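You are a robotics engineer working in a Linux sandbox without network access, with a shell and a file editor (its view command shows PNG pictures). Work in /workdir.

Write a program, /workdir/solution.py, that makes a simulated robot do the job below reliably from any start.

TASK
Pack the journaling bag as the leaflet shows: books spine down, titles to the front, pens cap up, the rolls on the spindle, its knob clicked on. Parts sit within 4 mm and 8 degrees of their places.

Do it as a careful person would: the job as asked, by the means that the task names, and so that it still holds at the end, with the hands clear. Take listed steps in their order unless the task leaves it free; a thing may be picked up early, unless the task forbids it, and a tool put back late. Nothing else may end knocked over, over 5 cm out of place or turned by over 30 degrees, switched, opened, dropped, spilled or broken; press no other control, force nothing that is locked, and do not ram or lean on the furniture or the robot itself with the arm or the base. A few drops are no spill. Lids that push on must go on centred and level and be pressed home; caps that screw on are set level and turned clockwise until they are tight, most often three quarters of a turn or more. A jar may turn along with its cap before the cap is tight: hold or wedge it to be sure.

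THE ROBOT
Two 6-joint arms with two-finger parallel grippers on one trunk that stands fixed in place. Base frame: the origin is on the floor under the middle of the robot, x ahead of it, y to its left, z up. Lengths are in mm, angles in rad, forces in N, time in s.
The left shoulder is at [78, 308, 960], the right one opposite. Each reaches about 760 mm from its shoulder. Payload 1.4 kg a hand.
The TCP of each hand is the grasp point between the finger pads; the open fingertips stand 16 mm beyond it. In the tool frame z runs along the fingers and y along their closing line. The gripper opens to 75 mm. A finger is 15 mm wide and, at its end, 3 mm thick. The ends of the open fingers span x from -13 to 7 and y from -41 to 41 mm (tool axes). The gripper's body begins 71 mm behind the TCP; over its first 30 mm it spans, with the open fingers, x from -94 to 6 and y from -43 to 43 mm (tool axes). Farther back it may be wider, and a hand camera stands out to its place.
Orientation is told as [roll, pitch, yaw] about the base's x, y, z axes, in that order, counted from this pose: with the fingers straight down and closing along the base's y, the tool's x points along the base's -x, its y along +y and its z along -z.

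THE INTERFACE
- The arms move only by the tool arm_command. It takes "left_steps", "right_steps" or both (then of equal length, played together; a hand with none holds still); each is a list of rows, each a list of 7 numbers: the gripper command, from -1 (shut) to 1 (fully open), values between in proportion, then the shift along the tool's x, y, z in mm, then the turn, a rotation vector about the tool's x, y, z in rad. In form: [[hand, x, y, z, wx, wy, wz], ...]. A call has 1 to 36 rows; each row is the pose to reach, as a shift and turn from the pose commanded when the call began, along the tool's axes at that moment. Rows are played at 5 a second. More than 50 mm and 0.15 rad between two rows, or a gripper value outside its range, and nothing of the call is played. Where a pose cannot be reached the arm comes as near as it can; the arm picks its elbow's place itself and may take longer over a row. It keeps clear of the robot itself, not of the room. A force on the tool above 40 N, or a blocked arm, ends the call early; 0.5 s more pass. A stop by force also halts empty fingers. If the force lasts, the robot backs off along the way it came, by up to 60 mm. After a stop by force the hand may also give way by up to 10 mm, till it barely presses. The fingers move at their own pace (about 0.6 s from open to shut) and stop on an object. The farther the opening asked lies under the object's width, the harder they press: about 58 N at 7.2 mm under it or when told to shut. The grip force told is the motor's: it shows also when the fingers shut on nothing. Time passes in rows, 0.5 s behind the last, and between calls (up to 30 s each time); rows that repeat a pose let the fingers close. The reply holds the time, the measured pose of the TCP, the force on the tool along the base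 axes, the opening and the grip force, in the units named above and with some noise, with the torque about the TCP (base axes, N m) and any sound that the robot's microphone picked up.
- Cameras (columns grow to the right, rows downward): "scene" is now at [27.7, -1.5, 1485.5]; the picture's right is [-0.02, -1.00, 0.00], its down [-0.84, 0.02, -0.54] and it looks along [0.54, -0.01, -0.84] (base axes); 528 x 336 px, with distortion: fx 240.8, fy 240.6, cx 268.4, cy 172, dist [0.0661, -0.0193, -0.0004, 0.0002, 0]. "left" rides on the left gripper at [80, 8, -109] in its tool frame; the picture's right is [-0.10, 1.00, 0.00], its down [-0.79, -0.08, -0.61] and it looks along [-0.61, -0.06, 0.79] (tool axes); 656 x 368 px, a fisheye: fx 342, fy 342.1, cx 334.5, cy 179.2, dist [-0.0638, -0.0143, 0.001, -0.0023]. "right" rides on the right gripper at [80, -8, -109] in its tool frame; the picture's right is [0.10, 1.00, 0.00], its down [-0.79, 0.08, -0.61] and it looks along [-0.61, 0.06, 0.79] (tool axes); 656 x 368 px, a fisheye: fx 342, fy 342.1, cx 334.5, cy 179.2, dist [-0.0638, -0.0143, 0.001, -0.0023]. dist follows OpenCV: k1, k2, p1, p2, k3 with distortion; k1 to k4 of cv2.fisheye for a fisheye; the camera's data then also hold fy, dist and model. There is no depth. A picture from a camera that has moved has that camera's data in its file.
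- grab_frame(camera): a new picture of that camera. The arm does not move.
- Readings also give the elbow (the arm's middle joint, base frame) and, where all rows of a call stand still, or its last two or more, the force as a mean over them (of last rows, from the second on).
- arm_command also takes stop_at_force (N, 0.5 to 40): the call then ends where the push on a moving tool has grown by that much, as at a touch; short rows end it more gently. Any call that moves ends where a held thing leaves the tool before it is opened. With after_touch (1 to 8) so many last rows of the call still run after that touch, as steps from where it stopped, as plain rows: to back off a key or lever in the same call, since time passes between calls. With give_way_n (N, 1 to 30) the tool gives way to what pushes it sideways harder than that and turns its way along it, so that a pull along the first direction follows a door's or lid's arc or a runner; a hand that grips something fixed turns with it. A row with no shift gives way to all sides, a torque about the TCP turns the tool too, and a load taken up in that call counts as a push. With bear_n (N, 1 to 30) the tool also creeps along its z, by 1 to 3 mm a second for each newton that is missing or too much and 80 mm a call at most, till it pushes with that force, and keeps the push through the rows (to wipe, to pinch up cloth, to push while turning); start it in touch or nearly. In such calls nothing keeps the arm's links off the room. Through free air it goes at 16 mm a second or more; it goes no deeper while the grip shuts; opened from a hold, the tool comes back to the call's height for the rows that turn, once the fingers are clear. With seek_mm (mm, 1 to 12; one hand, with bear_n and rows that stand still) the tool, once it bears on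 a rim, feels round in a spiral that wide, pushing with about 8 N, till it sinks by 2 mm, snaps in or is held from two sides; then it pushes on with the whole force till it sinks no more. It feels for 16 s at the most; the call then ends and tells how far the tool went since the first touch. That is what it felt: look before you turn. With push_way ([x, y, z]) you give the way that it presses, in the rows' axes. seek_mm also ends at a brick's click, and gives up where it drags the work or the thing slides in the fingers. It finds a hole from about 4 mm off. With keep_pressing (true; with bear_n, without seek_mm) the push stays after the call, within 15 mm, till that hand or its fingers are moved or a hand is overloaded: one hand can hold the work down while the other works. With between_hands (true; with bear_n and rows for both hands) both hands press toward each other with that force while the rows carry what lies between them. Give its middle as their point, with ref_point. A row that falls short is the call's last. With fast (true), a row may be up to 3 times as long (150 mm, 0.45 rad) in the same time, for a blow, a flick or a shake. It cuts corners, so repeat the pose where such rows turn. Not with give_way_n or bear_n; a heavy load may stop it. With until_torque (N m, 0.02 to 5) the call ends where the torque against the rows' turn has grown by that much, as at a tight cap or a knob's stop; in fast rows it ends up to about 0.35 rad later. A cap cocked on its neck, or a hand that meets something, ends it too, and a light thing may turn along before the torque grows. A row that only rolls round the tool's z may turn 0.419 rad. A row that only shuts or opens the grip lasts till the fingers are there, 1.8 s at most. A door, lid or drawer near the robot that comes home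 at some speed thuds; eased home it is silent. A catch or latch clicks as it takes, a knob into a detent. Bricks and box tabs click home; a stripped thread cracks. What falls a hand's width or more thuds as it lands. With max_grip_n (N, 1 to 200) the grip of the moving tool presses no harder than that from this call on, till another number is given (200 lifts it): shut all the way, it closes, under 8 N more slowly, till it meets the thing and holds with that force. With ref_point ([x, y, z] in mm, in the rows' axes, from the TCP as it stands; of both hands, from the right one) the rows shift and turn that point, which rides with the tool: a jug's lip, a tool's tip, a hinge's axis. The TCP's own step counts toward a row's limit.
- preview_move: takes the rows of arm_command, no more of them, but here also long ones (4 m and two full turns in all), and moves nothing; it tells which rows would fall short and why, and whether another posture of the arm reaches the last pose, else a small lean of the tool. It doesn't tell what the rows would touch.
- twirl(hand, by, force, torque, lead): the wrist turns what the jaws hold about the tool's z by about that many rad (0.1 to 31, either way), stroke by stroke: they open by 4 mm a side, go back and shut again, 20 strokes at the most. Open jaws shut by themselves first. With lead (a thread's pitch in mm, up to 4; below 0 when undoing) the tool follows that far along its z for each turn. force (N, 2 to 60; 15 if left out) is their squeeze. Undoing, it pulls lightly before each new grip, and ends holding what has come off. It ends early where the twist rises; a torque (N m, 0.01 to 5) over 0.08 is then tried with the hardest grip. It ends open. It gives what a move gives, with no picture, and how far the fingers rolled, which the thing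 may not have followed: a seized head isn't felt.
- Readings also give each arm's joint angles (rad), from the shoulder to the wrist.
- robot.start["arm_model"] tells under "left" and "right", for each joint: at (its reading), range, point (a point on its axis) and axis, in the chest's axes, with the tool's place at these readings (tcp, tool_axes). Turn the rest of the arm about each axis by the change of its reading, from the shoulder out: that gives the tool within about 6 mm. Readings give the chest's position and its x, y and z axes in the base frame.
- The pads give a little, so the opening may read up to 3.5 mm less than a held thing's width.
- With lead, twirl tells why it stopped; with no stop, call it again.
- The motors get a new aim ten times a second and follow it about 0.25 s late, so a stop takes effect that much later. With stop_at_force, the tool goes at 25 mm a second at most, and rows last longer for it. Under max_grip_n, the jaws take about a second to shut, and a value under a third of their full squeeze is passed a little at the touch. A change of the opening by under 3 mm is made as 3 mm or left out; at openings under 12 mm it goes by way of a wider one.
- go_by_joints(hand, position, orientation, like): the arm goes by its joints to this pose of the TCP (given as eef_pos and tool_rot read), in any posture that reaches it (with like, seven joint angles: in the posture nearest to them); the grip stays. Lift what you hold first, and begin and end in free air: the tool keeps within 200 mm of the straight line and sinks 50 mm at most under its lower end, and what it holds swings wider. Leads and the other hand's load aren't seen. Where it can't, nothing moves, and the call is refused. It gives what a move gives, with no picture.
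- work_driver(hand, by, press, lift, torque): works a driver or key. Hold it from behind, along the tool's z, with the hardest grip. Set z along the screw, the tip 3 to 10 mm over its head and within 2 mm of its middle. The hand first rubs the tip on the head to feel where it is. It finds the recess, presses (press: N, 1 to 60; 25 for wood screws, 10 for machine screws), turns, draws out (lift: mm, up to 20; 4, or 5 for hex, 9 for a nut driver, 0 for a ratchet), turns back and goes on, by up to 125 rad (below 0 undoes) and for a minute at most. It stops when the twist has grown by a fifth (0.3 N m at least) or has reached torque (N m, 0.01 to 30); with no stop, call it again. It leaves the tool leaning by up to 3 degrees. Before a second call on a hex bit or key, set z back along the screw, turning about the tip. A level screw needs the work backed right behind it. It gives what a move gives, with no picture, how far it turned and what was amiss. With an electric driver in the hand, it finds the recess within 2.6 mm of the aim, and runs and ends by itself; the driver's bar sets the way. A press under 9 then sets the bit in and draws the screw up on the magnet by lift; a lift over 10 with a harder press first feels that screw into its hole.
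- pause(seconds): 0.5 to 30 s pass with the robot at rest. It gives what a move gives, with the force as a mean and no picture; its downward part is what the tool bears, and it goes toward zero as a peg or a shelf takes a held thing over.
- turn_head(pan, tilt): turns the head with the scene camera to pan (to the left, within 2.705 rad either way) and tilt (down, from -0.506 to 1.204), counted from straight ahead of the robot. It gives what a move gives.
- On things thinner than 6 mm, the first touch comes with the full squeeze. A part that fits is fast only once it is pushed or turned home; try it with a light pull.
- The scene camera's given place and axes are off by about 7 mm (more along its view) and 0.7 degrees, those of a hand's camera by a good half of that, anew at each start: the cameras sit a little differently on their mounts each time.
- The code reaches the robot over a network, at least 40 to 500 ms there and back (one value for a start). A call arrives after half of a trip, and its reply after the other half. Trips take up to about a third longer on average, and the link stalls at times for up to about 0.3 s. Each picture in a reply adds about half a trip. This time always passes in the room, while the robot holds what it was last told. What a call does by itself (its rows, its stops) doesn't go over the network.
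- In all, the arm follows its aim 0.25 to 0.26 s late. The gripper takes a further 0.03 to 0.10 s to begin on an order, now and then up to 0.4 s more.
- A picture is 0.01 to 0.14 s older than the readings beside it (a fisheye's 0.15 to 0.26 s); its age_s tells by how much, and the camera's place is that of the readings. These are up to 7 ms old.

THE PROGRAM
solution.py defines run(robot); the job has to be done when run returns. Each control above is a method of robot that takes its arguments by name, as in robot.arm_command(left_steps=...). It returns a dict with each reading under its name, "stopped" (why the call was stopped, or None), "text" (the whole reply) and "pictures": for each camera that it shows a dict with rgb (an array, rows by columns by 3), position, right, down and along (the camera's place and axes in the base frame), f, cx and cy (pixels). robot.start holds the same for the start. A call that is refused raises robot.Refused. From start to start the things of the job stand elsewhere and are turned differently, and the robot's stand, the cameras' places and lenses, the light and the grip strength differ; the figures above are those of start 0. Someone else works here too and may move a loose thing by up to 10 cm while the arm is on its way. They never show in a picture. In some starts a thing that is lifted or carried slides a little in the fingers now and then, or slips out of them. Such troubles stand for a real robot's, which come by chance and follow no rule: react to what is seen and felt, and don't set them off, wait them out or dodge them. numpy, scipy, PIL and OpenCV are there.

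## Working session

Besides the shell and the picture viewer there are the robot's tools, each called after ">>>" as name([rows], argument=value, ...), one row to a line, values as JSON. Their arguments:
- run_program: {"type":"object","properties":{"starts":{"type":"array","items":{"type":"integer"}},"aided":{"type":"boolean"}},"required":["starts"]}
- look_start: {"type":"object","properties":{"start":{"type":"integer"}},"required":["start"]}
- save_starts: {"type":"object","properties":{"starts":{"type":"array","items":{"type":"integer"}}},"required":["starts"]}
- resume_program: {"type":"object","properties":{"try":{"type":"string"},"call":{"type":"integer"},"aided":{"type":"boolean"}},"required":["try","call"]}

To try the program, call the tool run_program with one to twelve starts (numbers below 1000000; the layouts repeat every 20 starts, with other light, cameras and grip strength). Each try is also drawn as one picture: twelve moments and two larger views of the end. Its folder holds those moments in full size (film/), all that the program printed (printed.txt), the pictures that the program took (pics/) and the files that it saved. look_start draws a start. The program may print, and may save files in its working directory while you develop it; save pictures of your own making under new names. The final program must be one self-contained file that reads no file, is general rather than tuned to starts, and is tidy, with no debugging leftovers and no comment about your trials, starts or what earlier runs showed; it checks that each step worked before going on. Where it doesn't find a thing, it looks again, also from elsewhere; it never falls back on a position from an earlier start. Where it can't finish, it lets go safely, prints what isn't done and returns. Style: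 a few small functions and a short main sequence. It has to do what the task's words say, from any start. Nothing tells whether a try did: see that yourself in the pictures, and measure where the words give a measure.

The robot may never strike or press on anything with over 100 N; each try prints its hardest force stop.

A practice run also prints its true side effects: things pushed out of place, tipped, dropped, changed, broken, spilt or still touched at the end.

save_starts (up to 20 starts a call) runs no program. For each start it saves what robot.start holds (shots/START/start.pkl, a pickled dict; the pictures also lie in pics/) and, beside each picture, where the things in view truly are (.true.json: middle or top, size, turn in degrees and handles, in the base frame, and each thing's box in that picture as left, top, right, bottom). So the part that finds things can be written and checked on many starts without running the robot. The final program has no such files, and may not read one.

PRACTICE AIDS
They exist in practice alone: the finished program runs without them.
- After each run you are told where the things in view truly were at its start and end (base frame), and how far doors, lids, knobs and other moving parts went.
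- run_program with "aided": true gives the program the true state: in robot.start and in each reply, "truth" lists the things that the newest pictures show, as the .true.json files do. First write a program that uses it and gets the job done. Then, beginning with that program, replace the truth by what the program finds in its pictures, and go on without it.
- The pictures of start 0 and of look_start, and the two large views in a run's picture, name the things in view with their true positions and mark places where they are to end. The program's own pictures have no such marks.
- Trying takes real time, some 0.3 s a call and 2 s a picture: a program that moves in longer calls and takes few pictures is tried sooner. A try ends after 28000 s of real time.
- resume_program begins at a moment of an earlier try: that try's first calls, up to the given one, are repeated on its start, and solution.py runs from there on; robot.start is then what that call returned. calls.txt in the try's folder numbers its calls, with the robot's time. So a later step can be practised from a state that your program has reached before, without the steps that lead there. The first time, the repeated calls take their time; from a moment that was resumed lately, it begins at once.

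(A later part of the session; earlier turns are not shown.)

```bash
cd /workdir; cat src/p6_arms.py src/p7_paths.py
```

```text
# ---------------------------------------------------------------- driving an arm

JOINT_RANGE = np.array([[-2.5, -1.45, 0.45, -1.41, 0.1, -1.98], [2.9, 2.0, 2.9, 1.41, 3.04, 1.98]])
FRICTION = np.array([4, 15, 9, 7, 6, 6]) / 1000     # how far each joint trails its command
SAG = np.array([10, 20, 15, 30, 30, 15]) / 1000      # the most that it hangs back beyond that
WIDE_OPEN = 75.0
PAD = 8.0           # the middle of the finger pads lies this far beyond the TCP


class Mishap(Exception):
    """A step did not go as it should; `thing` is the one whose place is in doubt since."""

    def __init__(self, message, thing=None):
        super().__init__(message)
        self.thing = thing


def way_along(poses):
    """The way gone along a row of poses; a turn counts as at the end of a long lever."""
    steps = step_of(inverse(poses[:-1]) @ poses[1:])
    return np.r_[0, np.cumsum(np.maximum(np.linalg.norm(steps[:, :3], axis=1), 330 * np.linalg.norm(steps[:, 3:], axis=1)))]


class Arm(ArmModel):
    """An arm with its gripper and camera. The joint angles last commanded, `aim`, lead those
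    that are meant by the `trail` of friction and by the `sag` that is left."""

    def __init__(self, robot, belief, name):
        super().__init__(belief, 1 if name == 'right' else -1)
        self.robot, self.name, self.parked = robot, name, False
        self.held, self.gripped = None, 0.0
        self.note(robot.start)
        self.mount = inverse(forward(self.side, self.joints)) @ given_pose(robot.start['pictures'][name])
        self.camera = Node(belief, self.mount, [2, 2, 4, 0.005, 0.005, 0.005], self)
        self.asked = WIDE_OPEN
        self.relax()
        robot.go_by_joints(hand=name, position=robot.start[name + '_eef_pos'], orientation=robot.start[name + '_tool_rot'],
                           like=robot.start[name + '_joint angles'])       # makes the command known

    @property
    def shape(self):
        return gripper_shape(self.side, round(self.opening, 1))

    @property
    def meant(self):
        return self.aim - self.trail - self.sag

    @property
    def range(self):
        """The joints' range as they read it; the wrist's stop lies where it truly is."""
        return JOINT_RANGE - np.eye(6)[3] * max(self.errors[3], -0.04)

    @property
    def has_dropped(self):
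        return self.held is not None and (self.opening < 0.6 * self.gripped or 'left the tool' in (self.reply['stopped'] or ''))

    def leeway(self, joints):
        return np.minimum(joints - self.range[0], self.range[1] - joints).min(-1)

    def relax(self):
        self.aim, self.trail, self.sag = self.joints, np.zeros(6), np.zeros(6)

    def unload(self):
        self.held, self.trail, self.sag = None, self.aim - self.joints, np.zeros(6)

    def note(self, reply):
        reading = shift(*reply[self.name + '_eef_pos'])
        reading[:3, :3] = Rotation.from_euler('xyz', reply[self.name + '_tool_rot']).as_matrix()
        self.read(reading @ DOWN)
        self.reply, self.opening = reply, reply[self.name + '_gripper_width']
        self.force = np.array(reply[self.name + '_force'])

    def play(self, path, **options):
        """Command joint angles row by row. Tells whether all were played."""
        for rows in np.array_split(path, (len(path) + 35) // 36):
            steps = step_of(inverse(forward(self.side, self.aim)) @ forward(self.side, rows))
            steps = np.c_[np.full(len(rows), self.asked / WIDE_OPEN * 2 - 1), steps]
            self.note(self.robot.arm_command(**{self.name + '_steps': steps.tolist()}, **options))
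            self.aim = rows[-1]
            if self.reply['stopped']:
                self.relax()
                return False
        return True

    def paced(self, path, pace):
        """Rows along a path of joint angles, `pace` apart, that start and end gently."""
        path = np.vstack([self.meant, path])
        way = way_along(forward(self.side, path)) + 1e-6 * np.arange(len(path))
        count = int(way[-1] / pace) + 3
        speed = np.minimum(np.minimum(np.arange(count), np.arange(count)[::-1]) + 1, 3)
        return np.stack([np.interp(np.cumsum(speed) / speed.sum() * way[-1], way, joint) for joint in path.T], 1)

    def follow(self, path, pace=32.0, touching=False):
        """Go along a path of joint angles, with each joint led by as much as it trails. Unless the
        tool is to touch something, it has to get there, and what it falls short by is learnt."""
        rows, leads = self.paced(np.clip(path, *self.range), pace), []
        for move in np.diff(np.vstack([self.meant, rows]), axis=0):
            self.trail = np.clip(self.trail + 3 * move, -FRICTION, FRICTION)
            leads.append(self.trail + self.sag)
        rows = rows + leads
        played = self.play(np.vstack([rows, rows[-1]]))
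        if self.has_dropped:
            raise Mishap(f'the {self.held.name} has slipped out')
        if not played:
            raise Mishap(f'the {self.name} arm was stopped')
        if not touching:
            if np.linalg.norm((forward(self.side, self.meant) - forward(self.side, self.joints))[:3, 3]) > (32 if self.held else 22):
                raise Mishap(f'the {self.name} arm is held up')
            lag = self.aim - self.joints
            self.trail = np.where(np.abs(self.trail) < FRICTION, np.clip(lag - self.sag, -FRICTION, FRICTION), self.trail)
            self.sag = np.clip(self.sag + 0.75 * (lag - self.trail - self.sag), -SAG, SAG)
            self.trail = lag - self.sag

    def set_grip(self, opening, **options):
        self.asked = float(np.clip(opening, 0, WIDE_OPEN))
        self.play(np.tile(self.aim, (3, 1)), **options)

    def photo(self):
        picture = self.robot.grab_frame(camera=self.name)['pictures'][self.name]
        self.read(given_pose(picture) @ inverse(self.mount))
        return picture


# ---------------------------------------------------------------- keeping clear of things

MARGIN = 22.0       # the room kept round the hand on its way
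LEANS = np.linspace(0, 1, 30) ** 2


@dataclass
class Block:
    """A box to keep clear of: its frame, its low and high corner, and the radius of its upright edges."""
    pose: np.ndarray
    low: tuple
    high: tuple
    rounding: float = 0.0

    def room(self, balls):
        middle, half = apply(self.pose, [np.add(self.low, self.high) / 2])[0], np.subtract(self.high, self.low) / 2
        extent = np.abs(self.pose[:3, :3]) @ half + 40
        near = np.flatnonzero(balls[:, 2] - balls[:, 3] < middle[2] + extent[2])
        for axis in (1, 0):
            near = near[np.abs(balls[near, axis] - middle[axis]) - balls[near, 3] < extent[axis]]
        x, y, z = (np.abs((balls[near, :3] - middle) @ self.pose[:3, :3]) - half + (self.rounding, self.rounding, 0)).T
        return near, beyond(beyond(x, y) - self.rounding, z) - balls[near, 3]


TABLE = Block(np.eye(4), (160, -2000, 0), (2000, 2000, TABLE_Z))
TRUNK = [Block(np.eye(4), (-200, -450, 0), (160, 450, 870)), Block(np.eye(4), (-70, -50, 0), (30, 50, 1600), 50),
         *[Block(shift(60, y), (-55, -55, 0), (55, 55, 1000), 55) for y in (-300, 300)]]


def blocks_of(thing):
    """Blocks that hold a thing; the bag's are its deck, walls and spindle."""
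    bodies = thing.shape.solids[1:-1] if thing.name == 'bag' else [thing.shape]
    return [Block(thing.pose, body.low * (1, 1, 0), body.high, (body.high - body.low)[:2].min() / 2 * body.round) for body in bodies]


class Clutter:
    """Whatever else stands on the table: the space that no view has shown to be empty."""
    LOW, HIGH, CELL = np.array([240, -800, TABLE_Z + 10]), np.array([900, 800, TABLE_Z + 330]), 10
    TALLEST = 27        # in cells

    def __init__(self):
        self.points = np.stack(np.meshgrid(*map(np.arange, self.LOW, self.HIGH, [self.CELL] * 3), indexing='ij'), -1)
        self.seen, self.empty = np.zeros((2, *self.points.shape[:3]), np.int16)
        self.vacant = np.zeros(self.points.shape[:2], bool)
        self.update([])

    def carve(self, view):
        """Count as empty what lies before the bare table, which is reddish, or before a known thing."""
        tones = layers_of(view)[2]
        bare = cv2.erode(np.uint8((tones[..., 1] + tones[..., 2] > 0.6) & (tones[..., 1] < 1.2)), np.ones((5, 5)))
        points = apply(inverse(view.pose), self.points.reshape(len(self.points), -1, 3))
        pixels = view.project(points)
        depth = view.depth_at(pixels)
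        seen = (depth + 15 > np.linalg.norm(points, axis=-1)) & view.shows(pixels)
        self.seen += seen.reshape(self.seen.shape)
        self.empty += (seen & ((depth < FAR) | (lookup(bare, pixels) > 0))).reshape(self.seen.shape)

    def update(self, blocks):
        """Work out how far it is to the clutter from everywhere; the blocks of known things are no part of it."""
        ground = np.pad(self.points[:, :, :1], ((0, 0), (0, 0), (0, 0), (0, 1)))
        self.vacant |= clearance(ground, blocks) < 22
        solid = (self.empty < 2) & (3 * self.empty <= self.seen)
        heights = np.cumprod(ndimage.uniform_filter(solid.astype(np.float32), 3) > 0.4, -1).sum(-1) * ~self.vacant
        heights = ndimage.grey_opening(ndimage.grey_closing(np.minimum(heights, self.TALLEST), 3), 3)
        free = np.arange(solid.shape[2]) >= heights[..., None]
        self.distances = ndimage.distance_transform_edt(free) * self.CELL - self.CELL / 2 if not free.all() else FAR * free

    def room(self, balls):
        inside = np.clip(balls[:, :3], self.LOW, self.HIGH)
        distance = ndimage.map_coordinates(self.distances, (inside - self.LOW).T / self.CELL, order=1, mode='nearest')
        return slice(None), distance + np.linalg.norm(balls[:, :3] - inside, axis=1) - balls[:, 3]


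def clearance(balls, obstacles):
    """The least room between sets of balls (x, y, z, radius) and obstacles; more than 40 mm counts as 40."""
    flat = balls.reshape(-1, 4).astype(np.float32)
    room = np.full(len(flat), 40.0)
    for obstacle in obstacles:
        near, left = obstacle.room(flat)
        room[near] = np.minimum(room[near], left)
    return room.reshape(balls.shape[:-1]).min(-1, initial=40.0)


def beyond(a, b):
    """The distance from a corner, given those from its two faces."""
    return np.hypot(np.maximum(a, 0), np.maximum(b, 0)) + np.minimum(np.maximum(a, b), 0)


@functools.cache
def hand_balls(side, opening):
    """Balls that fill the fingers, the palm, the wrist and the camera, in the tool's axes."""
    balls = []
    for z in (14.5, 10, 4, -2, -9, -17, -26, -37, -50):
        far, inner, outer = [np.interp(-z, [-cut[0] for cut in FINGER], [cut[k] for cut in FINGER]) for k in (1, 2, 3)]
        radius = (outer - inner) / 2
        balls += [(x, way * (opening / 2 + inner + radius), z, radius) for way in (-1, 1)
                  for x in np.linspace(far + radius, 6 - radius, int((6 - far) / (2 * radius + 3)) + 2)]
    balls += [(x, y, -83, 20) for x in (-76, -44, -12) for y in (-30, 0, 30)]
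    balls += [(-44, 0, -125, 40), (-44, 0, -170, 45), (80, -8 * side, -115, 26), (40, 0, -130, 20)]
    return np.array(balls)


def carried(poses, balls):
    return np.concatenate([apply(poses, balls[:, :3]), np.broadcast_to(balls[:, 3:], poses.shape[:-2] + (len(balls), 1))], -1)


def arm_balls(arm, joints, opening, load=None):
    """Balls that fill the forearm, the hand and what it holds, for each set of joint angles."""
    _, elbow, wrist, _ = link_frames(arm.side, joints)
    hand = hand_balls(arm.side, round(opening))
    if load is not None:
        skin = load.shape.skin[::len(load.shape.skin) // 150 + 1]
        hand = np.vstack([hand, np.c_[apply(load.local, skin), np.zeros(len(skin))]])
    return np.concatenate([carried(arm.true_pose(joints), hand), carried(wrist, np.array([(0, 0, 0, 50), (0, 0, -50, 50)])),
                           carried(elbow, np.array([(x, 0, 60, 50) for x in (120, 180)]))], -2)


def reach_for(arm, poses, pivot, leans):
    """Joint angles for tool poses, and how far each had to lean. Where the reach runs out, the tool
    leans outward about a pivot that rides with it, by the first of the leans that will do."""
    pivots = np.einsum('...ij,...j', poses[..., :3, :3], pivot) + poses[..., :3, 3]
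    outward = shift(*pivots.T) @ spin(2, np.arctan2(*(pivots - arm_base(arm.side)[:3, 3]).T[1::-1]))
    joints, leant = np.full((len(poses), 6), 9.0), np.zeros(len(poses))
    for lean in leans:
        short = np.flatnonzero(arm.leeway(joints) < 0)
        if len(short):
            tried = arm.joints_for(outward[short] @ spin(1, -lean) @ inverse(outward[short]) @ poses[short])
            better = arm.leeway(tried) > arm.leeway(joints[short]) - 1e-9
            joints[short[better]], leant[short[better]] = tried[better], lean
    return joints, leant


def column(arm, pose, heights):
    """Joint angles for the tool at some heights above a pose; it leans about the foot of what it holds."""
    pivot = (0, 0, PAD) if arm.held is None else arm.held.local[:3, 3]
    joints, _ = reach_for(arm, shift(z=np.array(heights, float)) @ pose, pivot, LEANS)
    return np.clip(joints, *arm.range)


def route(arm, goal, obstacles):
    """A path of joint angles up as far as needed, across, and down toward a tool pose for as long
    as there is room all round."""
    heights = np.arange(0, 300, 10.0)
    ends = [column(arm, pose, heights) for pose in (arm.true_pose(arm.meant), goal)]
    rooms = [clearance(arm_balls(arm, end, arm.asked, arm.held), obstacles) for end in ends]
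    free = [np.flatnonzero(room >= min(MARGIN, room.max())) for room in rooms]
    best = -np.inf, None
    for up, down in sorted(itertools.product(*[np.r_[levels[::3], levels[-1]] for levels in free]), key=sum):
        across = np.linspace(ends[0][up], ends[1][down], int(np.abs(ends[0][up] - ends[1][down]).max() / 0.04) + 2)
        room = clearance(arm_balls(arm, across, arm.asked, arm.held), obstacles).min()
        if room > best[0]:
            best = room, np.vstack([ends[0][:up], across, ends[1][free[1][0]:down][::-1]])
        if room >= MARGIN:
            break
    return best[1]


def vantage(arm, target, close, obstacles, used=()):
    """A tool pose whose camera sees a target clear of the fingers, from above or, for a close
    look, at a slant; if possible from elsewhere than in the views used."""
    distance, best_slant = (230, 0.5) if close else (320, 0.0)
    slant, way, roll, stretch = grid(np.radians([0, 12, 24, 36, 48, 60]), np.radians(np.arange(0, 360, 30)),
                                     np.radians(np.arange(0, 360, 24)), [1, 1.2, 1.45]).T
    sights = shift(*target) @ spin(2, way) @ spin(1, slant) @ spin(2, roll) @ DOWN @ shift(z=-distance * stretch)
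    poses = sights @ spin(1, 0.3) @ shift(*-arm.mount[:3, 3])
    joints = arm.joints_for(poses)
    able = np.flatnonzero(arm.leeway(joints) > 0.03)
    if not len(able):
        return None
    eyes, joints = sights[able, :3, 3], joints[able]
    lines = np.pad(np.linspace(target, eyes, 30, axis=1)[:, 3:], ((0, 0), (0, 0), (0, 1)))
    costs = 4 * (1 - np.cos(slant[able] - best_slant)) + 0.1 * joints[:, 5] ** 2 + 3 * (stretch[able] - 1)
    costs += np.maximum(MARGIN + 5 - clearance(arm_balls(arm, joints, WIDE_OPEN), obstacles), 0)
    costs += 2.5 * (clearance(lines, obstacles[2:]) < 3)
    for view in used:
        costs += 2 * np.exp(-np.square(eyes - view.pose[:3, 3]).sum(1) / 110 ** 2)
    return poses[able[costs.argmin()]] if costs.min() < 12 else None


# ---------------------------------------------------------------- choosing how to hold a part

@dataclass
class Grips:
    """Ways to hold a part: the tool's poses in the part's axes, the widths gripped, and how awkward each is."""
    poses: np.ndarray
    widths: np.ndarray
    costs: np.ndarray


@functools.cache
def grips_for(shape):
    poses, widths, costs = [], [], []
    height, skin = shape.high[2], shape.skin[::len(shape.skin) // 600 + 1]
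    depths = [depth for depth in (9, 14, 22, 35, 50) if depth < height - 25] or [4]
    for turn, depth in itertools.product(spin(2, np.arange(1 if shape.round else 4) * np.pi / 2), depths):
        length, width, _ = np.ptp(apply(inverse(turn), shape.edges[shape.edges[:, 0, 2] > height - depth - 9, 0]), axis=0)
        for aside, tilt in itertools.product(np.unique(np.linspace(-1, 1, 5) * (length > 60) * (length / 2 - 14)),
                                             np.radians(np.arange(-90, 91, 7.5)) if width < 45 else ()):
            pose = turn @ shift(aside, 0, height - depth) @ spin(1, tilt) @ DOWN @ shift(z=-PAD)
            x, _, z = apply(inverse(pose), skin).T
            if ((z < -55) & (x > -102) & (x < 14)).any() or (np.hypot(x - 80, z + 115) < 34).any():
                continue
            foot = apply(inverse(pose), [(0, 0, 0)])[0]
            unseen = length < 60 and (80 - foot[0]) / (109 + foot[2]) < 0.17
            poses.append(pose), widths.append(width)
            costs.append(1.5 * tilt ** 2 + (aside / 55) ** 2 + 0.4 * (depth < 14) + (height - depth) / 100 + 1.5 * unseen + 0.5 * (width > 1.2 * length))
    return Grips(np.array(poses), np.array(widths), np.array(costs))


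def rate_holds(arm, grips, poses, obstacles, depth, slack, gaps=None):
    """For each grip: what it costs to hold a part at the best of some poses, `depth` down in a hole,
    with the fingers `slack` wider; that pose; and the gap by which the hand has to stay above it.
    With gaps the part is set down, without it is picked up."""
    table, clutter, *others = obstacles
    tools = (poses[None] @ grips.poses[:, None]).reshape(-1, 4, 4)
    feet, widths = np.repeat(inverse(grips.poses)[:, :3, 3], len(poses), 0), np.repeat(grips.widths.round(), len(poses))
    leans = np.array([0, 0.025, 0.05, 0.075]) * (3 if gaps is None and depth == 0 else 1)
    pivots, gaps = (np.array([0, 0, PAD]), [0]) if gaps is None else (feet, gaps)
    above, _ = reach_for(arm, shift(z=depth + 10.0) @ tools, feet, [0, leans[-1] + 0.04])
    costs = np.full((len(tools), len(gaps)), np.inf)
    for k, gap in enumerate(gaps):
        joints, lean = reach_for(arm, shift(z=gap) @ tools, pivots, leans)
        for width in np.unique(widths):
            able = (arm.leeway(joints) >= 0) & (arm.leeway(above) >= 0) & (widths == width)
            if able.any():
                balls = arm_balls(arm, joints[able], width + slack)
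                room = np.where(clearance(balls, [table]) > 0, clearance(balls, others), -1)
                costs[able, k] = (np.exp((4 - room) / 3) + 30 * (room < 0) + gap / 12 + 2.5 * lean[able] / leans[-1]
                                  + np.exp(-arm.leeway(joints[able]) / 0.08)
                                  + np.minimum(np.exp((12 - clearance(balls, [clutter])) / 6), 15))
    costs = costs.reshape(len(grips.poses), -1)
    return costs.min(1), poses[costs.argmin(1) // len(gaps)], np.array(gaps)[costs.argmin(1) % len(gaps)]
```

```bash
cd /workdir; cat src/p8_room.py
```

```text
# ---------------------------------------------------------------- finding and following the things

CARRIERS = ('bag', 'rack', 'block')
WORK_AREA = (180, 780, -650, 650)
SURE = 0.3          # an outline counts as found when this share of it shows
SURE_OF_BAG = 0.42


def leading(guesses, count, apart):
    """The best few of some scored poses, each some way apart from the better ones."""
    poses = []
    for _, pose in sorted(guesses, key=lambda guess: -guess[0]):
        if len(poses) < count and all(np.linalg.norm(pose[:2, 3] - other[:2, 3]) >= apart for other in poses):
            poses.append(pose)
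    return poses


class Room:
    """The robot and what it knows of the things before it."""

    def __init__(self, robot):
        self.robot, self.belief, self.clutter = robot, Belief(), Clutter()
        self.arms = [Arm(robot, self.belief, name) for name in ('left', 'right')]
        self.head = Node(self.belief, np.eye(4), np.zeros(6))
        shapes = {'bag': bag_shape(), 'rack': rack_shape(), 'block': block_shape()} | part_shapes()
        self.things = {name: Thing(self.belief, name, shape) for name, shape in shapes.items()}
        self.carriers = [self.things[name] for name in CARRIERS]
        for name, home in homes().items():
            self.stand(self.things[name], self.things[home.carrier], home.pose)

    def stand(self, part, carrier, local):
        """Take a part to stand on the bottom of its hole, where it can lean but little."""
        tips = np.minimum(0.025, 0.3 / part.shape.high[1::-1])
        part.put(local, [0.7, 0.7, 0.3, *tips, 0 if part.shape.round else 0.01], carrier)

    def known(self, without=None):
        return [thing for thing in self.things.values() if thing is not without and thing.found
                and (thing.carrier not in self.carriers or thing.carrier.found)]

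    def hands(self):
        return [(arm.shape, arm.pose) for arm in self.arms]

    def scene(self, without=None):
        return [(thing.shape, thing.pose) for thing in self.known(without)]

    def blocks(self, without=None):
        return [block for thing in self.known(without) if thing.carrier not in self.arms for block in blocks_of(thing)]

    def obstacles(self, without=None):
        """All there is to keep clear of; a thing that is lost gets a wide berth."""
        known, berth = self.known(), (100, 100, 0)
        lost = [Block(thing.pose, thing.shape.low - berth, thing.shape.high + berth) for thing in self.things.values() if thing not in known]
        return [TABLE, self.clutter, *TRUNK, *self.blocks(without), *lost]

    # Moving about

    def go(self, arm, goal):
        """Bring a tool to a pose, or as near above it as there is room, with the other arm out of the way."""
        for other in self.arms:
            if other is not arm:
                self.park(other)
        arm.parked = False
        arm.follow(route(arm, goal, self.obstacles()))

    def park(self, arm):
        if not arm.parked:
            arm.follow(route(arm, shift(190, -510 * arm.side, 1050) @ spin(2, -arm.side) @ DOWN, self.obstacles()))
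            arm.parked = True

    # Following what has been found

    def fit(self, view, camera, thing, extra=np.zeros(6)):
        view.pose, view.hands = camera.pose, self.hands()
        spread = self.belief.spread_of(thing.slope_from(camera)) + covariance(extra)
        return fit_outline(view, thing.shape, thing.pose, spread, self.scene(thing))

    def doubt(self, thing):
        """How far a thing may have been nudged, or have slid in the fingers."""
        if thing.carrier in self.arms:
            return adjoint(inverse(thing.local)) * (3, 0.2, 6, 0.003, 0.1, 0.003)
        if thing.carrier is None:
            return sigmas(5, 0, 0, 0 if thing.shape.round else 10 / thing.shape.radius ** 1.1)
        return sigmas(1, 4, 0.03, 0)

    def track(self, view, camera, thing):
        """Bring a thing's pose up to date from a view, and note there whether it is shown or missed."""
        fit, held = self.fit(view, camera, thing), thing.carrier in self.arms
        sure = SURE_OF_BAG if thing.name == 'bag' else SURE
        if fit.length < 60:
            return
        if held or fit.quality < sure + 0.15:
            other = self.fit(view, camera, thing, self.doubt(thing))
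            if other.quality > max(sure + 0.05, (1.15 if held else 1.3) * fit.quality) and other.length > 2 * thing.shape.radius + 60:
                thing.loosen(self.doubt(thing))
                fit = other
        if fit.quality > sure and np.abs(fit.step * (1, 1, 1, 100, 100, 100)).max() > 3:
            self.belief.fuse(thing.slope_from(camera), fit.info, fit.pull, final=False)
            fit = self.fit(view, camera, thing)
        if fit.quality > sure:
            self.belief.fuse(thing.slope_from(camera), fit.info, fit.pull)
            view.shown.append(thing)
        elif fit.length > 3 * thing.shape.radius:
            view.missed.append(thing)

    def look(self, arm, *parts):
        """Take a picture with a hand's camera and follow in it the carriers, some parts and the loose things."""
        view = View(arm.photo(), arm.camera.pose, self.hands())
        known = self.known()
        for thing in dict.fromkeys([*self.carriers, *parts, *[thing for thing in known if thing.carrier is None]]):
            if thing in known:
                self.track(view, arm.camera, thing)
        return view

    def look_at(self, target, used=(), *parts, close=False):
        """Look at a point with the nearer of the hands that can, or with the empty one."""
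        for arm in sorted(self.arms, key=lambda arm: np.linalg.norm(arm_base(arm.side)[:3, 3] - target) + 150 * arm.parked + 500 * bool(arm.held)):
            pose = vantage(arm, target, close, self.obstacles(), used)
            if pose is not None:
                self.go(arm, pose)
                return self.chart(self.look(arm, *parts))
        raise Mishap('there is no way to look there')

    def chart(self, view):
        view.screen(self.scene())
        self.clutter.carve(view)
        self.clutter.update(self.blocks())
        return view

    # Finding things

    def find_carriers(self):
        """Find those of the bag, the rack and the block that are missing, as the head sees them with what they hold."""
        for pan, tilt in ((0, 1.0), (0.3, 0.9), (-0.3, 0.9), (0, 1.15)):
            missing = [carrier for carrier in self.carriers if not carrier.found]
            if not missing:
                return
            for arm in self.arms:
                self.park(arm)
            self.robot.turn_head(pan=pan, tilt=tilt)
            picture = self.robot.grab_frame(camera='scene')['pictures']['scene']
            self.head.put(given_pose(picture), [5, 5, 7, 0.01, 0.01, 0.01])
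            view = View(picture, self.head.pose, self.hands())
            for carrier in missing:
                self.find_carrier(view, carrier)
            self.chart(view)

    def find_carrier(self, view, carrier):
        parts = [part for part in self.things.values() if part.found and part.carrier is carrier]
        shape = Shape(*carrier.shape.solids, *[solid.moved(part.local) for part in parts for solid in part.shape.solids])
        view.screen(self.scene())
        guesses = search(view, shape, WORK_AREA, spin(2, np.radians(np.arange(0, 360, 12))), 220, FAR)
        spread = covariance(sigmas(12, 7, 0.012, 0.1))
        fit, pose = max([(fit_outline(view, shape, pose, spread, self.scene()), pose) for pose in leading(guesses, 12, 0)],
                        key=lambda entry: entry[0].quality)
        if fit.quality > SURE:
            pose = pose @ pose_of(fit.step)
            carrier.put(on_table(*pose[:2, 3], heading(pose)), sigmas(15, 0.3, 0.002, 0.05))
            self.track(view, self.head, carrier)

    def calibrate(self, arm):
        """Learn the errors of an arm and its camera from views of its fingers and of the carriers."""
        views = []
        for name in ('bag', 'bag', 'rack' if arm.side < 0 else 'block', 'bag'):
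            pose = vantage(arm, self.things[name].pose[:3, 3] + (0, 0, 50), False, self.obstacles(), views)
            if pose is None:
                continue
            self.go(arm, pose)
            if not views:
                slope = -adjoint(arm.camera.local) @ arm.camera.slope_from(arm)
                fit = fit_outline(View(arm.photo(), arm.camera.pose, []), arm.shape, arm.pose, self.belief.spread_of(slope), [])
                if fit.quality > SURE:
                    self.belief.fuse(slope, fit.info, fit.pull)
            views.append(self.chart(self.look(arm)))
        return views

    def sweep(self, spots, views, most):
        """Look over some spots of the table, each time where they have been seen least well. Adds to the views."""
        spots = spots[clearance(np.pad(spots, ((0, 0), (0, 1)))[:, None], self.blocks()) > 8]
        nearness = np.exp(-np.square(spots[:, None] - spots).sum(-1) / 70 ** 2)
        need = 1 - sum((view.sharpness(spots) for view in views), np.zeros(len(spots)))
        for _ in range(most if len(spots) else 0):
            urge = nearness @ np.maximum(need, 0) / nearness.sum(1).max()
            if urge.max() < 0.12:
                break
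            views.append(self.look_at(spots[urge.argmax()], views[-3:]))
            need -= views[-1].sharpness(spots) + 0.5 * nearness[urge.argmax()]

    def surroundings(self, centres, reach):
        spots = grid(np.arange(*WORK_AREA[:2], 25.0), np.arange(*WORK_AREA[2:], 25.0), [TABLE_Z + 15])
        offsets = (spots[:, None, :2] - np.array(centres)[:, :2]) / reach
        return spots[(np.linalg.norm(offsets, axis=-1) < 1).any(1)]

    def survey(self):
        """Find the carriers, get to know both arms, and find the parts that stand loose on the table."""
        self.find_carriers()
        if not all(carrier.found for carrier in self.carriers):
            raise Mishap('the bag, the rack or the block is not to be seen')
        spots, views = self.surroundings([carrier.pose[:3, 3] for carrier in self.carriers], (190, 290)), []
        for arm in self.arms:
            own = self.calibrate(arm)[1:]
            self.sweep(spots[(spots[:, 1] - self.carriers[0].pose[1, 3]) * arm.side < 0], own, 7)
            views += own
        self.find_parts([thing for thing in self.things.values() if not thing.found], views)

    def find_parts(self, parts, views):
        """Find parts that stand on the table in some views; where these leave doubt, by a closer look."""
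        guesses = {part: [] for part in parts}
        for view, part in itertools.product(views, parts):
            stances = spin(2, np.arange(0, 2 * np.pi / leaflet()[part.name].turns - 0.01, np.pi / 4))
            guesses[part] += search(view, part.shape, WORK_AREA, stances, 100, 520)
        for part in sorted(parts, key=lambda part: -part.shape.radius):
            free = [pose for pose in leading(guesses[part], 14, 20) if clearance(np.c_[apply(pose, [part.shape.centre]), 0], self.blocks()) > 2]
            ranked = sorted([appraise(views, part.shape, pose, self.scene()) for pose in free], key=lambda entry: -entry[0])
            for score, pose in ranked[:3]:
                closer = []
                while 0.24 < score < 0.45 and len(closer) < 2:
                    closer.append(self.look_at(apply(pose, [part.shape.centre])[0], closer, close=True))
                    seen, pose = appraise(closer[-1:], part.shape, pose, self.scene())
                    score = (score + seen) / 2
                if score > 0.35:
                    part.put(on_table(*pose[:2, 3], heading(pose)), sigmas(4, 0.3, 0.002, 0 if part.shape.round else 0.08))
                    self.clutter.update(self.blocks())
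                    break

    def lose(self, thing):
        """Give up a thing's place; a part that has left the hand is first looked for where it stood."""
        if thing.carrier in self.arms:
            thing.carrier, thing.local = thing.rest
        thing.found = False

    def stands_at(self, part, carrier, local):
        """Tells whether a closer look shows a part at a place in a carrier."""
        before, views = (part.carrier, part.local), []
        for _ in range(3):
            self.stand(part, carrier, local)
            views.append(self.look_at(apply(part.pose, [part.shape.centre * (1, 1, 1.6)])[0], views, part, close=True))
            if part in views[-1].shown and carrier not in views[-1].missed:
                return True
        (part.carrier, part.local), part.found = before, False
        if sum(carrier in view.missed for view in views) > sum(carrier in view.shown for view in views):
            raise Mishap(f'the {carrier.name} is not where it was', carrier)
        return False

    def find_again(self, part):
        """Find the carriers that are missing, and a part: first where it was last, then ever farther round."""
        missing = [carrier for carrier in self.carriers if not carrier.found]
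        self.find_carriers()
        for carrier in missing:
            if not carrier.found or carrier not in self.look_at(carrier.pose[:3, 3] + (0, 0, 50)).shown:
                raise Mishap(f'the {carrier.name} is not to be seen', carrier)
        if part.found or part.carrier and self.stands_at(part, part.carrier, part.local):
            return
        place = leaflet()[part.name]
        for centres, reach, most in (([part.pose[:3, 3]], 130, 4), ([carrier.pose[:3, 3] for carrier in self.carriers], (230, 330), 16)):
            views = []
            self.sweep(self.surroundings(centres, reach), views, most)
            self.find_parts([part], views)
            if part.found or part.rest and self.stands_at(part, self.things[place.carrier], place.pose):
                return
        raise Mishap(f'the {part.name} is not to be seen')
```

```bash
cd /workdir; cat src/p9_job.py
```

```text
# ---------------------------------------------------------------- planning a part's way

@dataclass
class Plan:
    """Which arm takes a part, with the tool's pose in the part's axes and the width gripped, and where to."""
    cost: float
    arm: Arm
    grip: np.ndarray
    width: float
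    place: Place


def turned(pose, turns):
    return pose @ spin(2, np.arange(turns) * 2 * np.pi / turns)


def depth_of(part):
    """How deep a part stands in its hole."""
    if part.carrier is None:
        return 0
    return max({'bag': DECK_Z, 'rack': RACK_Z, 'block': BLOCK_Z}[part.carrier.name] - part.local[2, 3], 0)


def rate_picks(room, arm, part, pose, depth):
    return rate_holds(arm, grips_for(part.shape), turned(pose, leaflet()[part.name].turns), room.obstacles(part), depth, 12)


def rate_puts(room, arm, part, place, grips):
    gaps = [gap for gap in (0, 5, 10, 16, 22) if gap <= place.depth / 2]
    poses = turned(room.things[place.carrier].pose @ place.pose, place.turns)
    return rate_holds(arm, grips, poses, room.obstacles(part), place.depth, 5, gaps)


def stations(room, part):
    """Where a part can be set down on its way: where it came from, or on a free place on top of the rack."""
    if part.name in homes():
        return [homes()[part.name]]
    spots = [shift(x, y, RACK_Z) for x in (-60, 0, 60) for y in (-38.5, 0, 37.5)]
    balls = lambda spot: np.c_[apply(room.things['rack'].pose @ spot, [(0, 0, 30)]), 28]
    turns = leaflet()[part.name].turns
    return [Place('rack', spot @ spin(2, np.pi / 2), 0, turns) for spot in spots if clearance(balls(spot), room.blocks(part)) > 0]


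def plan_move(room, part, place):
    """The next move of a part: straight to its place, or to a station if that makes the way much easier."""
    grips = grips_for(part.shape)
    picks = {arm: rate_picks(room, arm, part, part.pose, depth_of(part)) for arm in room.arms}
    puts = {arm: rate_puts(room, arm, part, place, grips)[0] for arm in room.arms}

    def plan_for(arm, target, costs):
        costs = costs + grips.costs + picks[arm][0]
        best = costs.argmin()
        return Plan(costs[best], arm, inverse(part.pose) @ picks[arm][1][best] @ grips.poses[best], grips.widths[best], target)

    plans = [plan_for(arm, place, puts[arm]) for arm in room.arms]
    for station in stations(room, part) if min(plan.cost for plan in plans) > 7 and part.name not in homes() else ():
        pose = room.things[station.carrier].pose @ station.pose
        onward = min([(grips.costs + rate_picks(room, arm, part, pose, 0)[0] + puts[arm]).min()
                      for arm in room.arms if puts[arm].min() < 30], default=np.inf)
        plans += [plan_for(arm, station, rate_puts(room, arm, part, station, grips)[0] + onward + 3)
                  for arm in room.arms if picks[arm][0].min() < 30]
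    return min(plans, key=lambda plan: plan.cost)


# ---------------------------------------------------------------- taking a part

def confirm(room, arm, *things):
    """Look with a hand at what it holds and at some things, which have to be where they are thought to be."""
    missed = room.look(arm, *things, *filter(None, [arm.held])).missed
    for thing in things:
        if thing in missed:
            raise Mishap(f'the {thing.name} is not where it was', thing)


def slide(arm, pose, height, pace, touching=False):
    """Move the tool straight up or down to a height above a pose."""
    start = arm.true_pose(arm.meant)[2, 3] - pose[2, 3]
    heights = np.linspace(start, height, int(abs(height - start) / 8) + 2)
    arm.follow(column(arm, pose, heights[1:]), pace, touching)


def pinched(arm, part):
    """A part's pose in the tool's axes once the fingers have centred it and set it square to themselves."""
    local = inverse(arm.pose) @ part.pose
    across = unit(local[1, :3] * (1, 1, 0))
    across = local[:3, :3] @ (across if part.shape.round else across.round())
    local = shift(z=PAD) @ pose_of(np.r_[0, 0, 0, np.cross(across, (0, 1, 0))]) @ shift(z=-PAD) @ local
    return shift(y=-local[1, 3]) @ local


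def take(room, part, plan, just_found):
    """Grip a part and lift it clear of its hole."""
    arm, depth = plan.arm, depth_of(part)
    arm.asked = min(plan.width + 16, WIDE_OPEN)
    room.go(arm, part.pose @ plan.grip)
    if part not in room.look(arm, part).shown and not just_found:
        raise Mishap(f'the {part.name} is not where it was', part)
    for retreat in (12, 12, 0):
        slide(arm, part.pose @ plan.grip, 0, 14)
        room.look(arm, part)
        miss = apply(inverse(part.pose @ plan.grip) @ arm.pose, [(0, 0, PAD)])[0] - (0, 0, PAD)
        if (np.abs(miss) < (3, 4, 4)).all() or not retreat:
            break
        slide(arm, part.pose @ plan.grip, retreat, 14)
    local = pinched(arm, part)
    arm.set_grip(0, max_grip_n=20 if part.name in ROLLS else 200)
    if not max(1, plan.width - 6) < arm.opening < plan.width + 4:
        raise Mishap(f'the grip on the {part.name} has failed', part)
    part.rest = part.carrier, part.local
    part.put(local, adjoint(inverse(local)) * (0.8, 0.2, 0.8, 0.003, 0.012, 0.003), arm)
    arm.held, arm.gripped = part, arm.opening
    slide(arm, arm.true_pose(arm.meant), depth + 15, 10)
    confirm(room, arm)


# ---------------------------------------------------------------- setting a part into its place

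def entry_poses(mouth, way, tilt, stages):
    """A part's poses at its hole. Each stage gives the shift along `way` and across it, the height,
    and the share of the tilt, which leans the part toward `way`."""
    along, across, height, share = np.array(stages, float).T
    aside = np.outer(along, unit(way)) + np.outer(across, unit(way)[::-1] * (-1, 1))
    return mouth @ pose_of(np.c_[aside, height, np.outer(share, np.r_[(way * tilt)[::-1] * (-1, 1), 0])])


def choose_tilt(room, arm, mouth):
    """The way to lean a part, how far about each axis, and how far to draw its foot back, so that
    one edge of the foot leads into the hole."""
    part, obstacles, options = arm.held, [room.clutter, *room.blocks()], []
    foot = np.ptp(part.shape.skin[part.shape.skin[:, 2] < 1, :2], axis=0)
    shares = (1, 0.7, 0.45, 0) if part.name in HOLES else (0,)
    for angle, share in itertools.product(np.arange(1, 9, 1 if part.shape.round else 2) * np.pi / 4, shares):
        way, tilt, back = np.sqrt(2) * np.array([np.cos(angle), np.sin(angle)]), share * np.minimum(0.14, 2.8 / foot), 3 * share ** 0.6
        joints = arm.joints_for(entry_poses(mouth, way, tilt, [(-back, 0, 8, 1), (back, 0, 0, 1.1)]) @ inverse(part.local))
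        balls = arm_balls(arm, joints, arm.opening, part)
        room_left = clearance(balls[:, balls[1, :, 2] > mouth[2, 3] + 12], obstacles).min()
        cost = np.exp((2 - room_left) / 2) + np.exp(-arm.leeway(joints).min() / 0.05) - 2 * share
        options.append((cost + RANDOM.uniform(0, 0.2), way, tilt, back))
    return min(options, key=lambda option: option[0])[1:]


class Insertion:
    """A held part on its way into a place."""

    def __init__(self, room, arm, place):
        self.room, self.arm, self.part, self.carrier = room, arm, arm.held, room.things[place.carrier]
        held = Grips(inverse(self.part.local)[None], np.array([arm.opening]), np.zeros(1))
        (self.cost,), (pose,), (self.gap,) = rate_puts(room, arm, self.part, place, held)
        self.seat, self.depth = inverse(self.carrier.pose) @ pose, place.depth

    @property
    def mouth(self):
        return self.carrier.pose @ self.seat @ shift(z=self.depth)

    @property
    def tool(self):
        """The tool's pose with the part's foot in the hole's mouth."""
        return self.mouth @ inverse(self.part.local)

    @property
    def offset(self):
        return (inverse(self.mouth) @ self.part.pose)[:3, 3]

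    def move(self, way, tilt, stages, pace, touching=True):
        tools = entry_poses(self.mouth, way, tilt, stages) @ inverse(self.part.local)
        self.arm.follow(reach_for(self.arm, tools, self.part.local[:3, 3], LEANS)[0], pace, touching)

    def enter(self):
        """Set the part's foot on the hole, draw it across until it drops in, and right the part. Tells whether it went in."""
        way, tilt, back = choose_tilt(self.room, self.arm, self.mouth)
        self.move(way, tilt, [(0, 0, np.clip(self.offset[2], 12, 30), 0), (-back, 0, 9, 1)], 7, touching=False)
        confirm(self.room, self.arm, self.carrier)
        self.move(way, tilt, [(-back, 0, 3, 1), (-back, 0, -7, 1)], 3)
        if not back:
            confirm(self.room, self.arm, self.carrier)
            way = -self.offset[:2]
        pull = 5 + np.linalg.norm(self.part.local[:3, 3]) / 20 + RANDOM.uniform(-2, 4)
        if back or self.offset[2] > -3:
            self.move(way, tilt, [(pull, 0, -7, 1), (pull, 5, -7, 1), (pull, -5, -7, 1), (pull, 0, -9, 1), (0.4 * pull, 0, -11, 0)], 5)
        self.move(way, tilt, [(0, 0, -14, 0)], 5)
        return self.offset[2] < -min(5, self.depth / 4)

    def sink(self):
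        """Push the part down as far as the hand can go with it. Tells whether it got there."""
        for extra in (0 if self.gap else 5, 12, 20):
            slide(self.arm, self.tool, self.gap - self.depth - extra, 6, touching=True)
            if self.offset[2] < self.gap - self.depth + 4:
                return True
        return False

    def click(self):
        """Press the part on ever harder. Tells whether it has clicked."""
        for extra in range(10, 90, 10):
            slide(self.arm, self.tool, -self.depth - extra, 5, touching=True)
            clicked = 'click' in self.arm.reply['text'].lower()
            if clicked or self.arm.force[2] > 32:
                break
        slide(self.arm, self.tool, -self.depth - 4, 10, touching=True)
        return clicked

    def carry_out(self):
        self.room.go(self.arm, self.tool)
        confirm(self.room, self.arm, self.carrier)
        for _ in range(6):
            if (not self.depth or self.enter()) and (self.click() if self.part.name == 'knob' and self.depth else self.sink()):
                return
            slide(self.arm, self.tool, 12, 7, touching=True)
            self.part.loosen(0.3 * self.room.doubt(self.part))
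        raise Mishap(f'the {self.part.name} does not go in', self.carrier)


def release(room, arm):
    """Open the fingers as wide as there is room for, and lift them clear."""
    part, openings = arm.held, arm.opening + np.array([20, 14, 10, 7])
    roomy = [clearance(arm_balls(arm, arm.joints, opening), room.obstacles(part)[1:]) > 2 for opening in openings[:-1]]
    arm.set_grip(openings[np.argmax(roomy + [True])])
    arm.unload()
    slide(arm, arm.true_pose(arm.meant), 50, 12)


def put(room, arm, place):
    """Set the held part into a place, let go of it and see how it stands."""
    insertion = Insertion(room, arm, place)
    insertion.carry_out()
    part, carrier = insertion.part, insertion.carrier
    room.stand(part, carrier, insertion.seat)
    release(room, arm)
    confirm(room, arm, carrier, part)


def is_packed(part):
    place = leaflet()[part.name]
    if not part.found or part.carrier is None or part.carrier.name != place.carrier:
        return False
    error = inverse(place.pose) @ part.local
    return np.linalg.norm(apply(error, [part.shape.centre])[0] - part.shape.centre) < 3.5 and error[2, 2] > np.cos(np.radians(7))


# ---------------------------------------------------------------- the job

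TRIES = 10


def recover(room, mishap):
    """Get the hands clear after a mishap, and give up the place of the thing that is in doubt."""
    print(f'Trying again: {mishap}.')
    for arm in room.arms:
        if arm.has_dropped:
            room.lose(arm.held)
            arm.unload()
    if mishap.thing:
        room.lose(mishap.thing)
    for arm in room.arms:
        if not arm.parked:
            if not arm.held and not arm.asked:
                arm.set_grip(arm.opening + 12)
            with contextlib.suppress(Mishap):
                slide(arm, arm.pose, 80, 12, touching=True)


def best_station(room, part):
    return min(stations(room, part), key=lambda station: Insertion(room, part.carrier, station).cost)


def pack(room, part):
    """Bring a part to its place in the bag, by way of a station if need be. Tells whether it is there."""
    targets = iter(())
    for _ in range(TRIES):
        try:
            just_found = not part.found
            room.find_again(part)
            if is_packed(part):
                return True
            if part.carrier not in room.arms:
                plan = plan_move(room, part, leaflet()[part.name])
                targets = iter([plan.place] * 2)
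                take(room, part, plan, just_found)
            put(room, part.carrier, next(targets, None) or best_station(room, part))
        except Mishap as mishap:
            recover(room, mishap)
    return is_packed(part)


def run(robot):
    room = Room(robot)
    room.survey()
    for name in leaflet():
        if not pack(room, room.things[name]):
            print(f'Not done: {name}')
            break
    for arm in room.arms:
        room.park(arm)
```

```bash
cd /workdir; ls; ls dev 2>/dev/null; cat dev/build.sh build.sh 2>/dev/null; cat dev/hook.py hook.py 2>/dev/null; cat dev/e5.py e5.py 2>/dev/null; cat dev/n.sh n.sh 2>/dev/null; cat dev/show.py show.py 2>/dev/null; df -h /workdir | tail -1
```

```text
dev
pics
runs
shots
solution.py
src
start0
v
all.py
ba_bag.py
bag.pkl
base0.py
build.sh
c1.py
c2.py
c3.py
e1.py
e2.py
e3.py
e4.py
e5.py
fake.py
feas.py
feas2.py
fit_all.py
fit_finger.py
hook.py
jm.py
k1.py
l1.py
lib.py
lm.py
mont.py
n.sh
pf.py
poses.txt
q.py
q1.py
q2.py
replay0.py
replay10.py
s1.py
s10.py
s11.py
s12.py
s13.py
s14.py
s15.py
s16.py
s17.py
s18.py
s19.py
s2.py
s20.py
s21.py
s22.py
s23.py
s3.py
s4.py
s5.py
s6.py
s7.py
s8.py
s9.py
shapefit.py
show.py
sv.py
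t.py
t10.py
t11.py
t12.py
t13.py
t14.py
t15.py
t2.py
t3.py
t4.py
t5.py
t6.py
t7.py
t8.py
t9.py
tr.py
txt.py
ws.py
#!/bin/bash
# build.sh [experiment.py] : dev build of solution.py
cd /workdir; cat src/p[0-9]*.py dev/hook.py ${1:+dev/$1} > solution.py; python -c "compile(open('solution.py').read(),'s','exec')"


# ================================================================ development hook
import pickle, time, traceback, sys, os
np.set_printoptions(suppress=True, linewidth=170, precision=1)
LOG = []; REAL = {}; SHOTS = []; LASTFIT = []; STATE = {}
NOTES = open('notes.txt', 'w') if 'run_path' in __name__ else sys.stdout
def say(*a): print(f'[{len(LOG)}]', *a, flush=True, file=NOTES)
class Spy:
    def __init__(s, robot): s.r, s.start, s.Refused = robot, robot.start, robot.Refused
    def __getattr__(s, name):
        if name.startswith('__'): raise AttributeError(name)
        def call(**kw):
            t0 = time.time(); r = getattr(s.r, name)(**kw); REAL[name] = REAL.get(name, 0) + time.time() - t0
            slim = dict(r)
            if 'pictures' in r: slim['pictures'] = {k: {**p, 'rgb': None} for k, p in r['pictures'].items()}
            LOG.append((name, kw, slim)); s.last = r
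            for line in r.get('text', '').split('\n'):
                if any(w in line.lower() for w in ('sound', 'click', 'thud', 'heard', 'microphone', 'left the', 'slip', 'leant')): say('TEXT', line[:200])
            if r.get('stopped'): say('STOPPED', r['stopped'])
            return r
        return call
    def __reduce__(s): return (int, (0,))
def wrap(owner, name, after=None, before=None):
    old = getattr(owner, name) if not isinstance(owner, dict) else owner[name]
    def new(*a, **k):
        if before: before(*a, **k)
        r = old(*a, **k)
        if after: after(r, *a, **k)
        return r
    setattr(owner, name, new) if not isinstance(owner, dict) else owner.__setitem__(name, new)
wrap(Room, 'fit', lambda fit, *a: LASTFIT.append(fit))
def after_track(ok, room, view, camera, thing):
    if not SHOTS or SHOTS[-1]['call'] != len(LOG): SHOTS.append(dict(call=len(LOG), fits={}))
    s = SHOTS[-1]; fit = LASTFIT[0] if len(LASTFIT) == 1 or LASTFIT[-1].quality < LASTFIT[0].quality else LASTFIT[-1]
    s['fits'][thing.name] = (fit.quality, fit.length, max([f.step for f in LASTFIT if f.quality > 0.9 * fit.quality] or [fit.step], key=np.linalg.norm), LASTFIT[0].quality); LASTFIT.clear()
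    s['camera'] = camera.pose; s['poses'] = {t.name: t.pose for t in room.known()}; s['arms'] = [(a.side, a.opening, a.pose) for a in room.arms]
wrap(Room, 'track', after_track)
def fits(named=()): return ' '.join(f"{n[:6]}:{f'{q0:.2f}>' if q > q0 * 1.07 else ''}{q:.2f}/{l:.0f}/{np.linalg.norm(st[:3]):.1f}" for n, (q, l, st, q0) in SHOTS[-1]['fits'].items() if l > 60 or n in named)
wrap(Room, 'look', lambda r, room, arm, *p: say('  look', arm.name[0], fits([t.name for t in p])))
wrap(globals(), 'appraise', lambda r, views, shape, pose, scene: r[0] > 0.25 and say('  appraise', len(views), f'{shape.radius:.0f} {r[0]:.2f}', r[1][:2, 3]))
wrap(Room, 'find_parts', lambda r, room, parts, views: [say('found' if t.found else 'MISSING', t.name, t.pose[:2, 3], np.degrees(heading(t.pose)).round()) for t in parts])
wrap(globals(), 'plan_move', lambda p, room, part, place: say('PLAN', part.name, p.arm.name, f'{p.cost:.1f} w{p.width:.0f}', p.grip[:3, 3], p.grip[:3, 2], p.place.carrier, p.place.pose[:2, 3]))
wrap(globals(), 'take', lambda r, room, part, plan, *a: say('taken', f'{plan.arm.opening:.1f}', step_of(inverse(plan.grip) @ inverse(part.local)) * (1, 1, 1, 57, 57, 57)))
def offs(i): s = step_of(inverse(i.mouth) @ i.part.pose); return f'xyz {s[:3]} deg {np.degrees(s[3:])} F {i.arm.force}'
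wrap(Insertion, '__init__', lambda r, i, *a: say('insertion', f'cost {i.cost:.1f} gap {i.gap}'))
wrap(Insertion, 'move', lambda r, i, way, tilt, stages, *a, **k: say('   move', np.array(stages[-1], float), way, np.degrees(tilt), offs(i)))
wrap(Insertion, 'enter', lambda r, i: say('ENTER', i.part.name, r))
wrap(Insertion, 'sink', lambda r, i: say('SINK', i.part.name, r, offs(i)))
wrap(Insertion, 'click', lambda r, i: say('CLICK', r, offs(i)))
wrap(globals(), 'slide', lambda r, arm, pose, height, pace, touching=False: touching and say('   slide', height, f'{(arm.pose - pose)[:3, 3]}', arm.force))
wrap(globals(), 'recover', None, lambda room, m: say('MISHAP', m))
def after_pack(ok, room, part):
    e = step_of(inverse(leaflet()[part.name].pose) @ part.local); say('PACKED' if ok else 'FAILED', part.name, e[:3], np.degrees(e[3:5])); dump()
wrap(globals(), 'pack', after_pack, lambda room, part: (say('=====', part.name), checkpoint(room)))
def register():
    import types
    m = types.ModuleType('<run_path>'); m.__dict__.update(globals()); sys.modules['<run_path>'] = m
def checkpoint(room):
    if 'run_path' in __name__:
        register(); keep = room.clutter.points, {n: t.shape for n, t in room.things.items()}; room.clutter.points = None
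        for t in room.things.values(): t.shape = None
        pickle.dump(room, open(f'ck_{len(LOG)}.pkl', 'wb')); room.clutter.points = keep[0]
        for n, t in room.things.items(): t.shape = keep[1][n]
def restore(robot, folder, call):
    register(); room = pickle.load(open(f'/workdir/runs/{folder}/ck_{call}.pkl', 'rb'))
    room.robot = robot; LOG.extend([None] * call); room.clutter.points = Clutter().points
    shapes = {'bag': bag_shape(), 'rack': rack_shape(), 'block': block_shape()} | part_shapes()
    for n, t in room.things.items(): t.shape = shapes[n]
    for a in room.arms: a.robot = robot
    return room
def dump():
    if 'run_path' in __name__: pickle.dump(dict(start={k: v for k, v in STATE['start'].items() if k != 'pictures'}, log=LOG, shots=SHOTS), open('log.pkl', 'wb'))
_run = run
def run(robot):
    spy = Spy(robot); t0 = time.time(); STATE['start'] = robot.start
    try: globals().get('experiment', _run)(spy)
    except BaseException: print("CRASH"); traceback.print_exc(file=NOTES)
    print(f'end real {time.time() - t0:.0f}s cpu {time.process_time():.0f}s rss {__import__("resource").getrusage(0).ru_maxrss // 1000}', {k: round(v) for k, v in REAL.items()})
    dump()

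TRIES = 6
def experiment(robot):
    room = Room(robot); room.survey()
    for name in leaflet():
        if not pack(room, room.things[name]): print('FAILED', name); return
    for arm in room.arms: room.park(arm)
#!/bin/bash
# n.sh run start from to : notes between two calls
awk -v a=$3 -v b=$4 '{n=substr($1,2)+0} n>=a && n<=b' /workdir/runs/$(printf %03d $1)_start$2/notes.txt | sed 's/  */ /g; s/\[ /[/g; s/ \]/]/g' | cut -c1-${5:-150}
# show.py run start cols scale call.. [-n] [-c name width]: pictures of a logged run with the fitted outlines
from lib import *
SH={'bag':bag_shape(),'rack':rack_shape(),'block':block_shape()}|part_shapes()
def load(run,start):
    d=f'/workdir/runs/{int(run):03d}_start{start}'; D=pickle.load(open(d+'/log.pkl','rb')); D['dir']=d; return D
def picture(D,call):
    (cam,p),=D['log'][call-1][2]['pictures'].items(); p=dict(p)
    files=sorted([f for f in glob.glob(D['dir']+'/pics/*.png') if '/000_' not in f],key=lambda f:int(f.split('/')[-1].split('_')[0]))
    f=files[sum(e is not None and e[0]=='grab_frame' for e in D['log'][:call])-1]; assert cam in f.split('/')[-1]
    p['rgb']=cv2.imread(f)[...,::-1].copy(); return p
def shot(D,call): return [s for s in D['shots'] if s['call']==call][-1]
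def view_of(D,call):
    s=shot(D,call); return View(picture(D,call),s['camera'],[(gripper_shape(a,round(w,1)),p) for a,w,p in s['arms']]),{n:(SH[n],p) for n,p in s['poses'].items()}
def outlines(D,call,names=None):
    v,sc=view_of(D,call)
    return v,[Outline(v,*sc[n],[x for k,x in sc.items() if k!=n],2000) for n in names or shot(D,call)['fits'] if n in sc]
def draw(D,c,scale,bare=False,crop=None,gain=1.3):
    try: v,o=outlines(D,c)
    except IndexError: p=picture(D,c); v,o=View(p,given_pose(p),[]),[]
    if crop:
        n=[k for k in SH if k.startswith(crop[0])][0]; at=v.project(apply(inverse(v.pose)@shot(D,c)['poses'][n],[SH[n].centre]))[0]
        im=np.ascontiguousarray(overlay(v,[] if bare else o,scale,(at,crop[1]),gain))
    else:
        im=overlay(v,[] if bare else o,max(scale,1),gain=gain); im=cv2.resize(np.ascontiguousarray(im),(int(656*scale),int(368*scale)),interpolation=cv2.INTER_AREA)
    cv2.putText(im,str(c),(4,16),0,.55,(0,255,255),1); return im
if __name__=='__main__':
    a=sys.argv[1:]; crop=None
    if '-c' in a: i=a.index('-c'); crop=(a[i+1],int(a[i+2])); a=a[:i]+a[i+3:]
    bare='-n' in a; a=[x for x in a if x!='-n']; D=load(a[0],a[1])
    tile([draw(D,c,float(a[3]),bare,crop) for c in list(map(int,a[4:])) or [s['call'] for s in D['shots']]],int(a[2]))
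/dev/vda        252G  4.3G   77G   6% /
```

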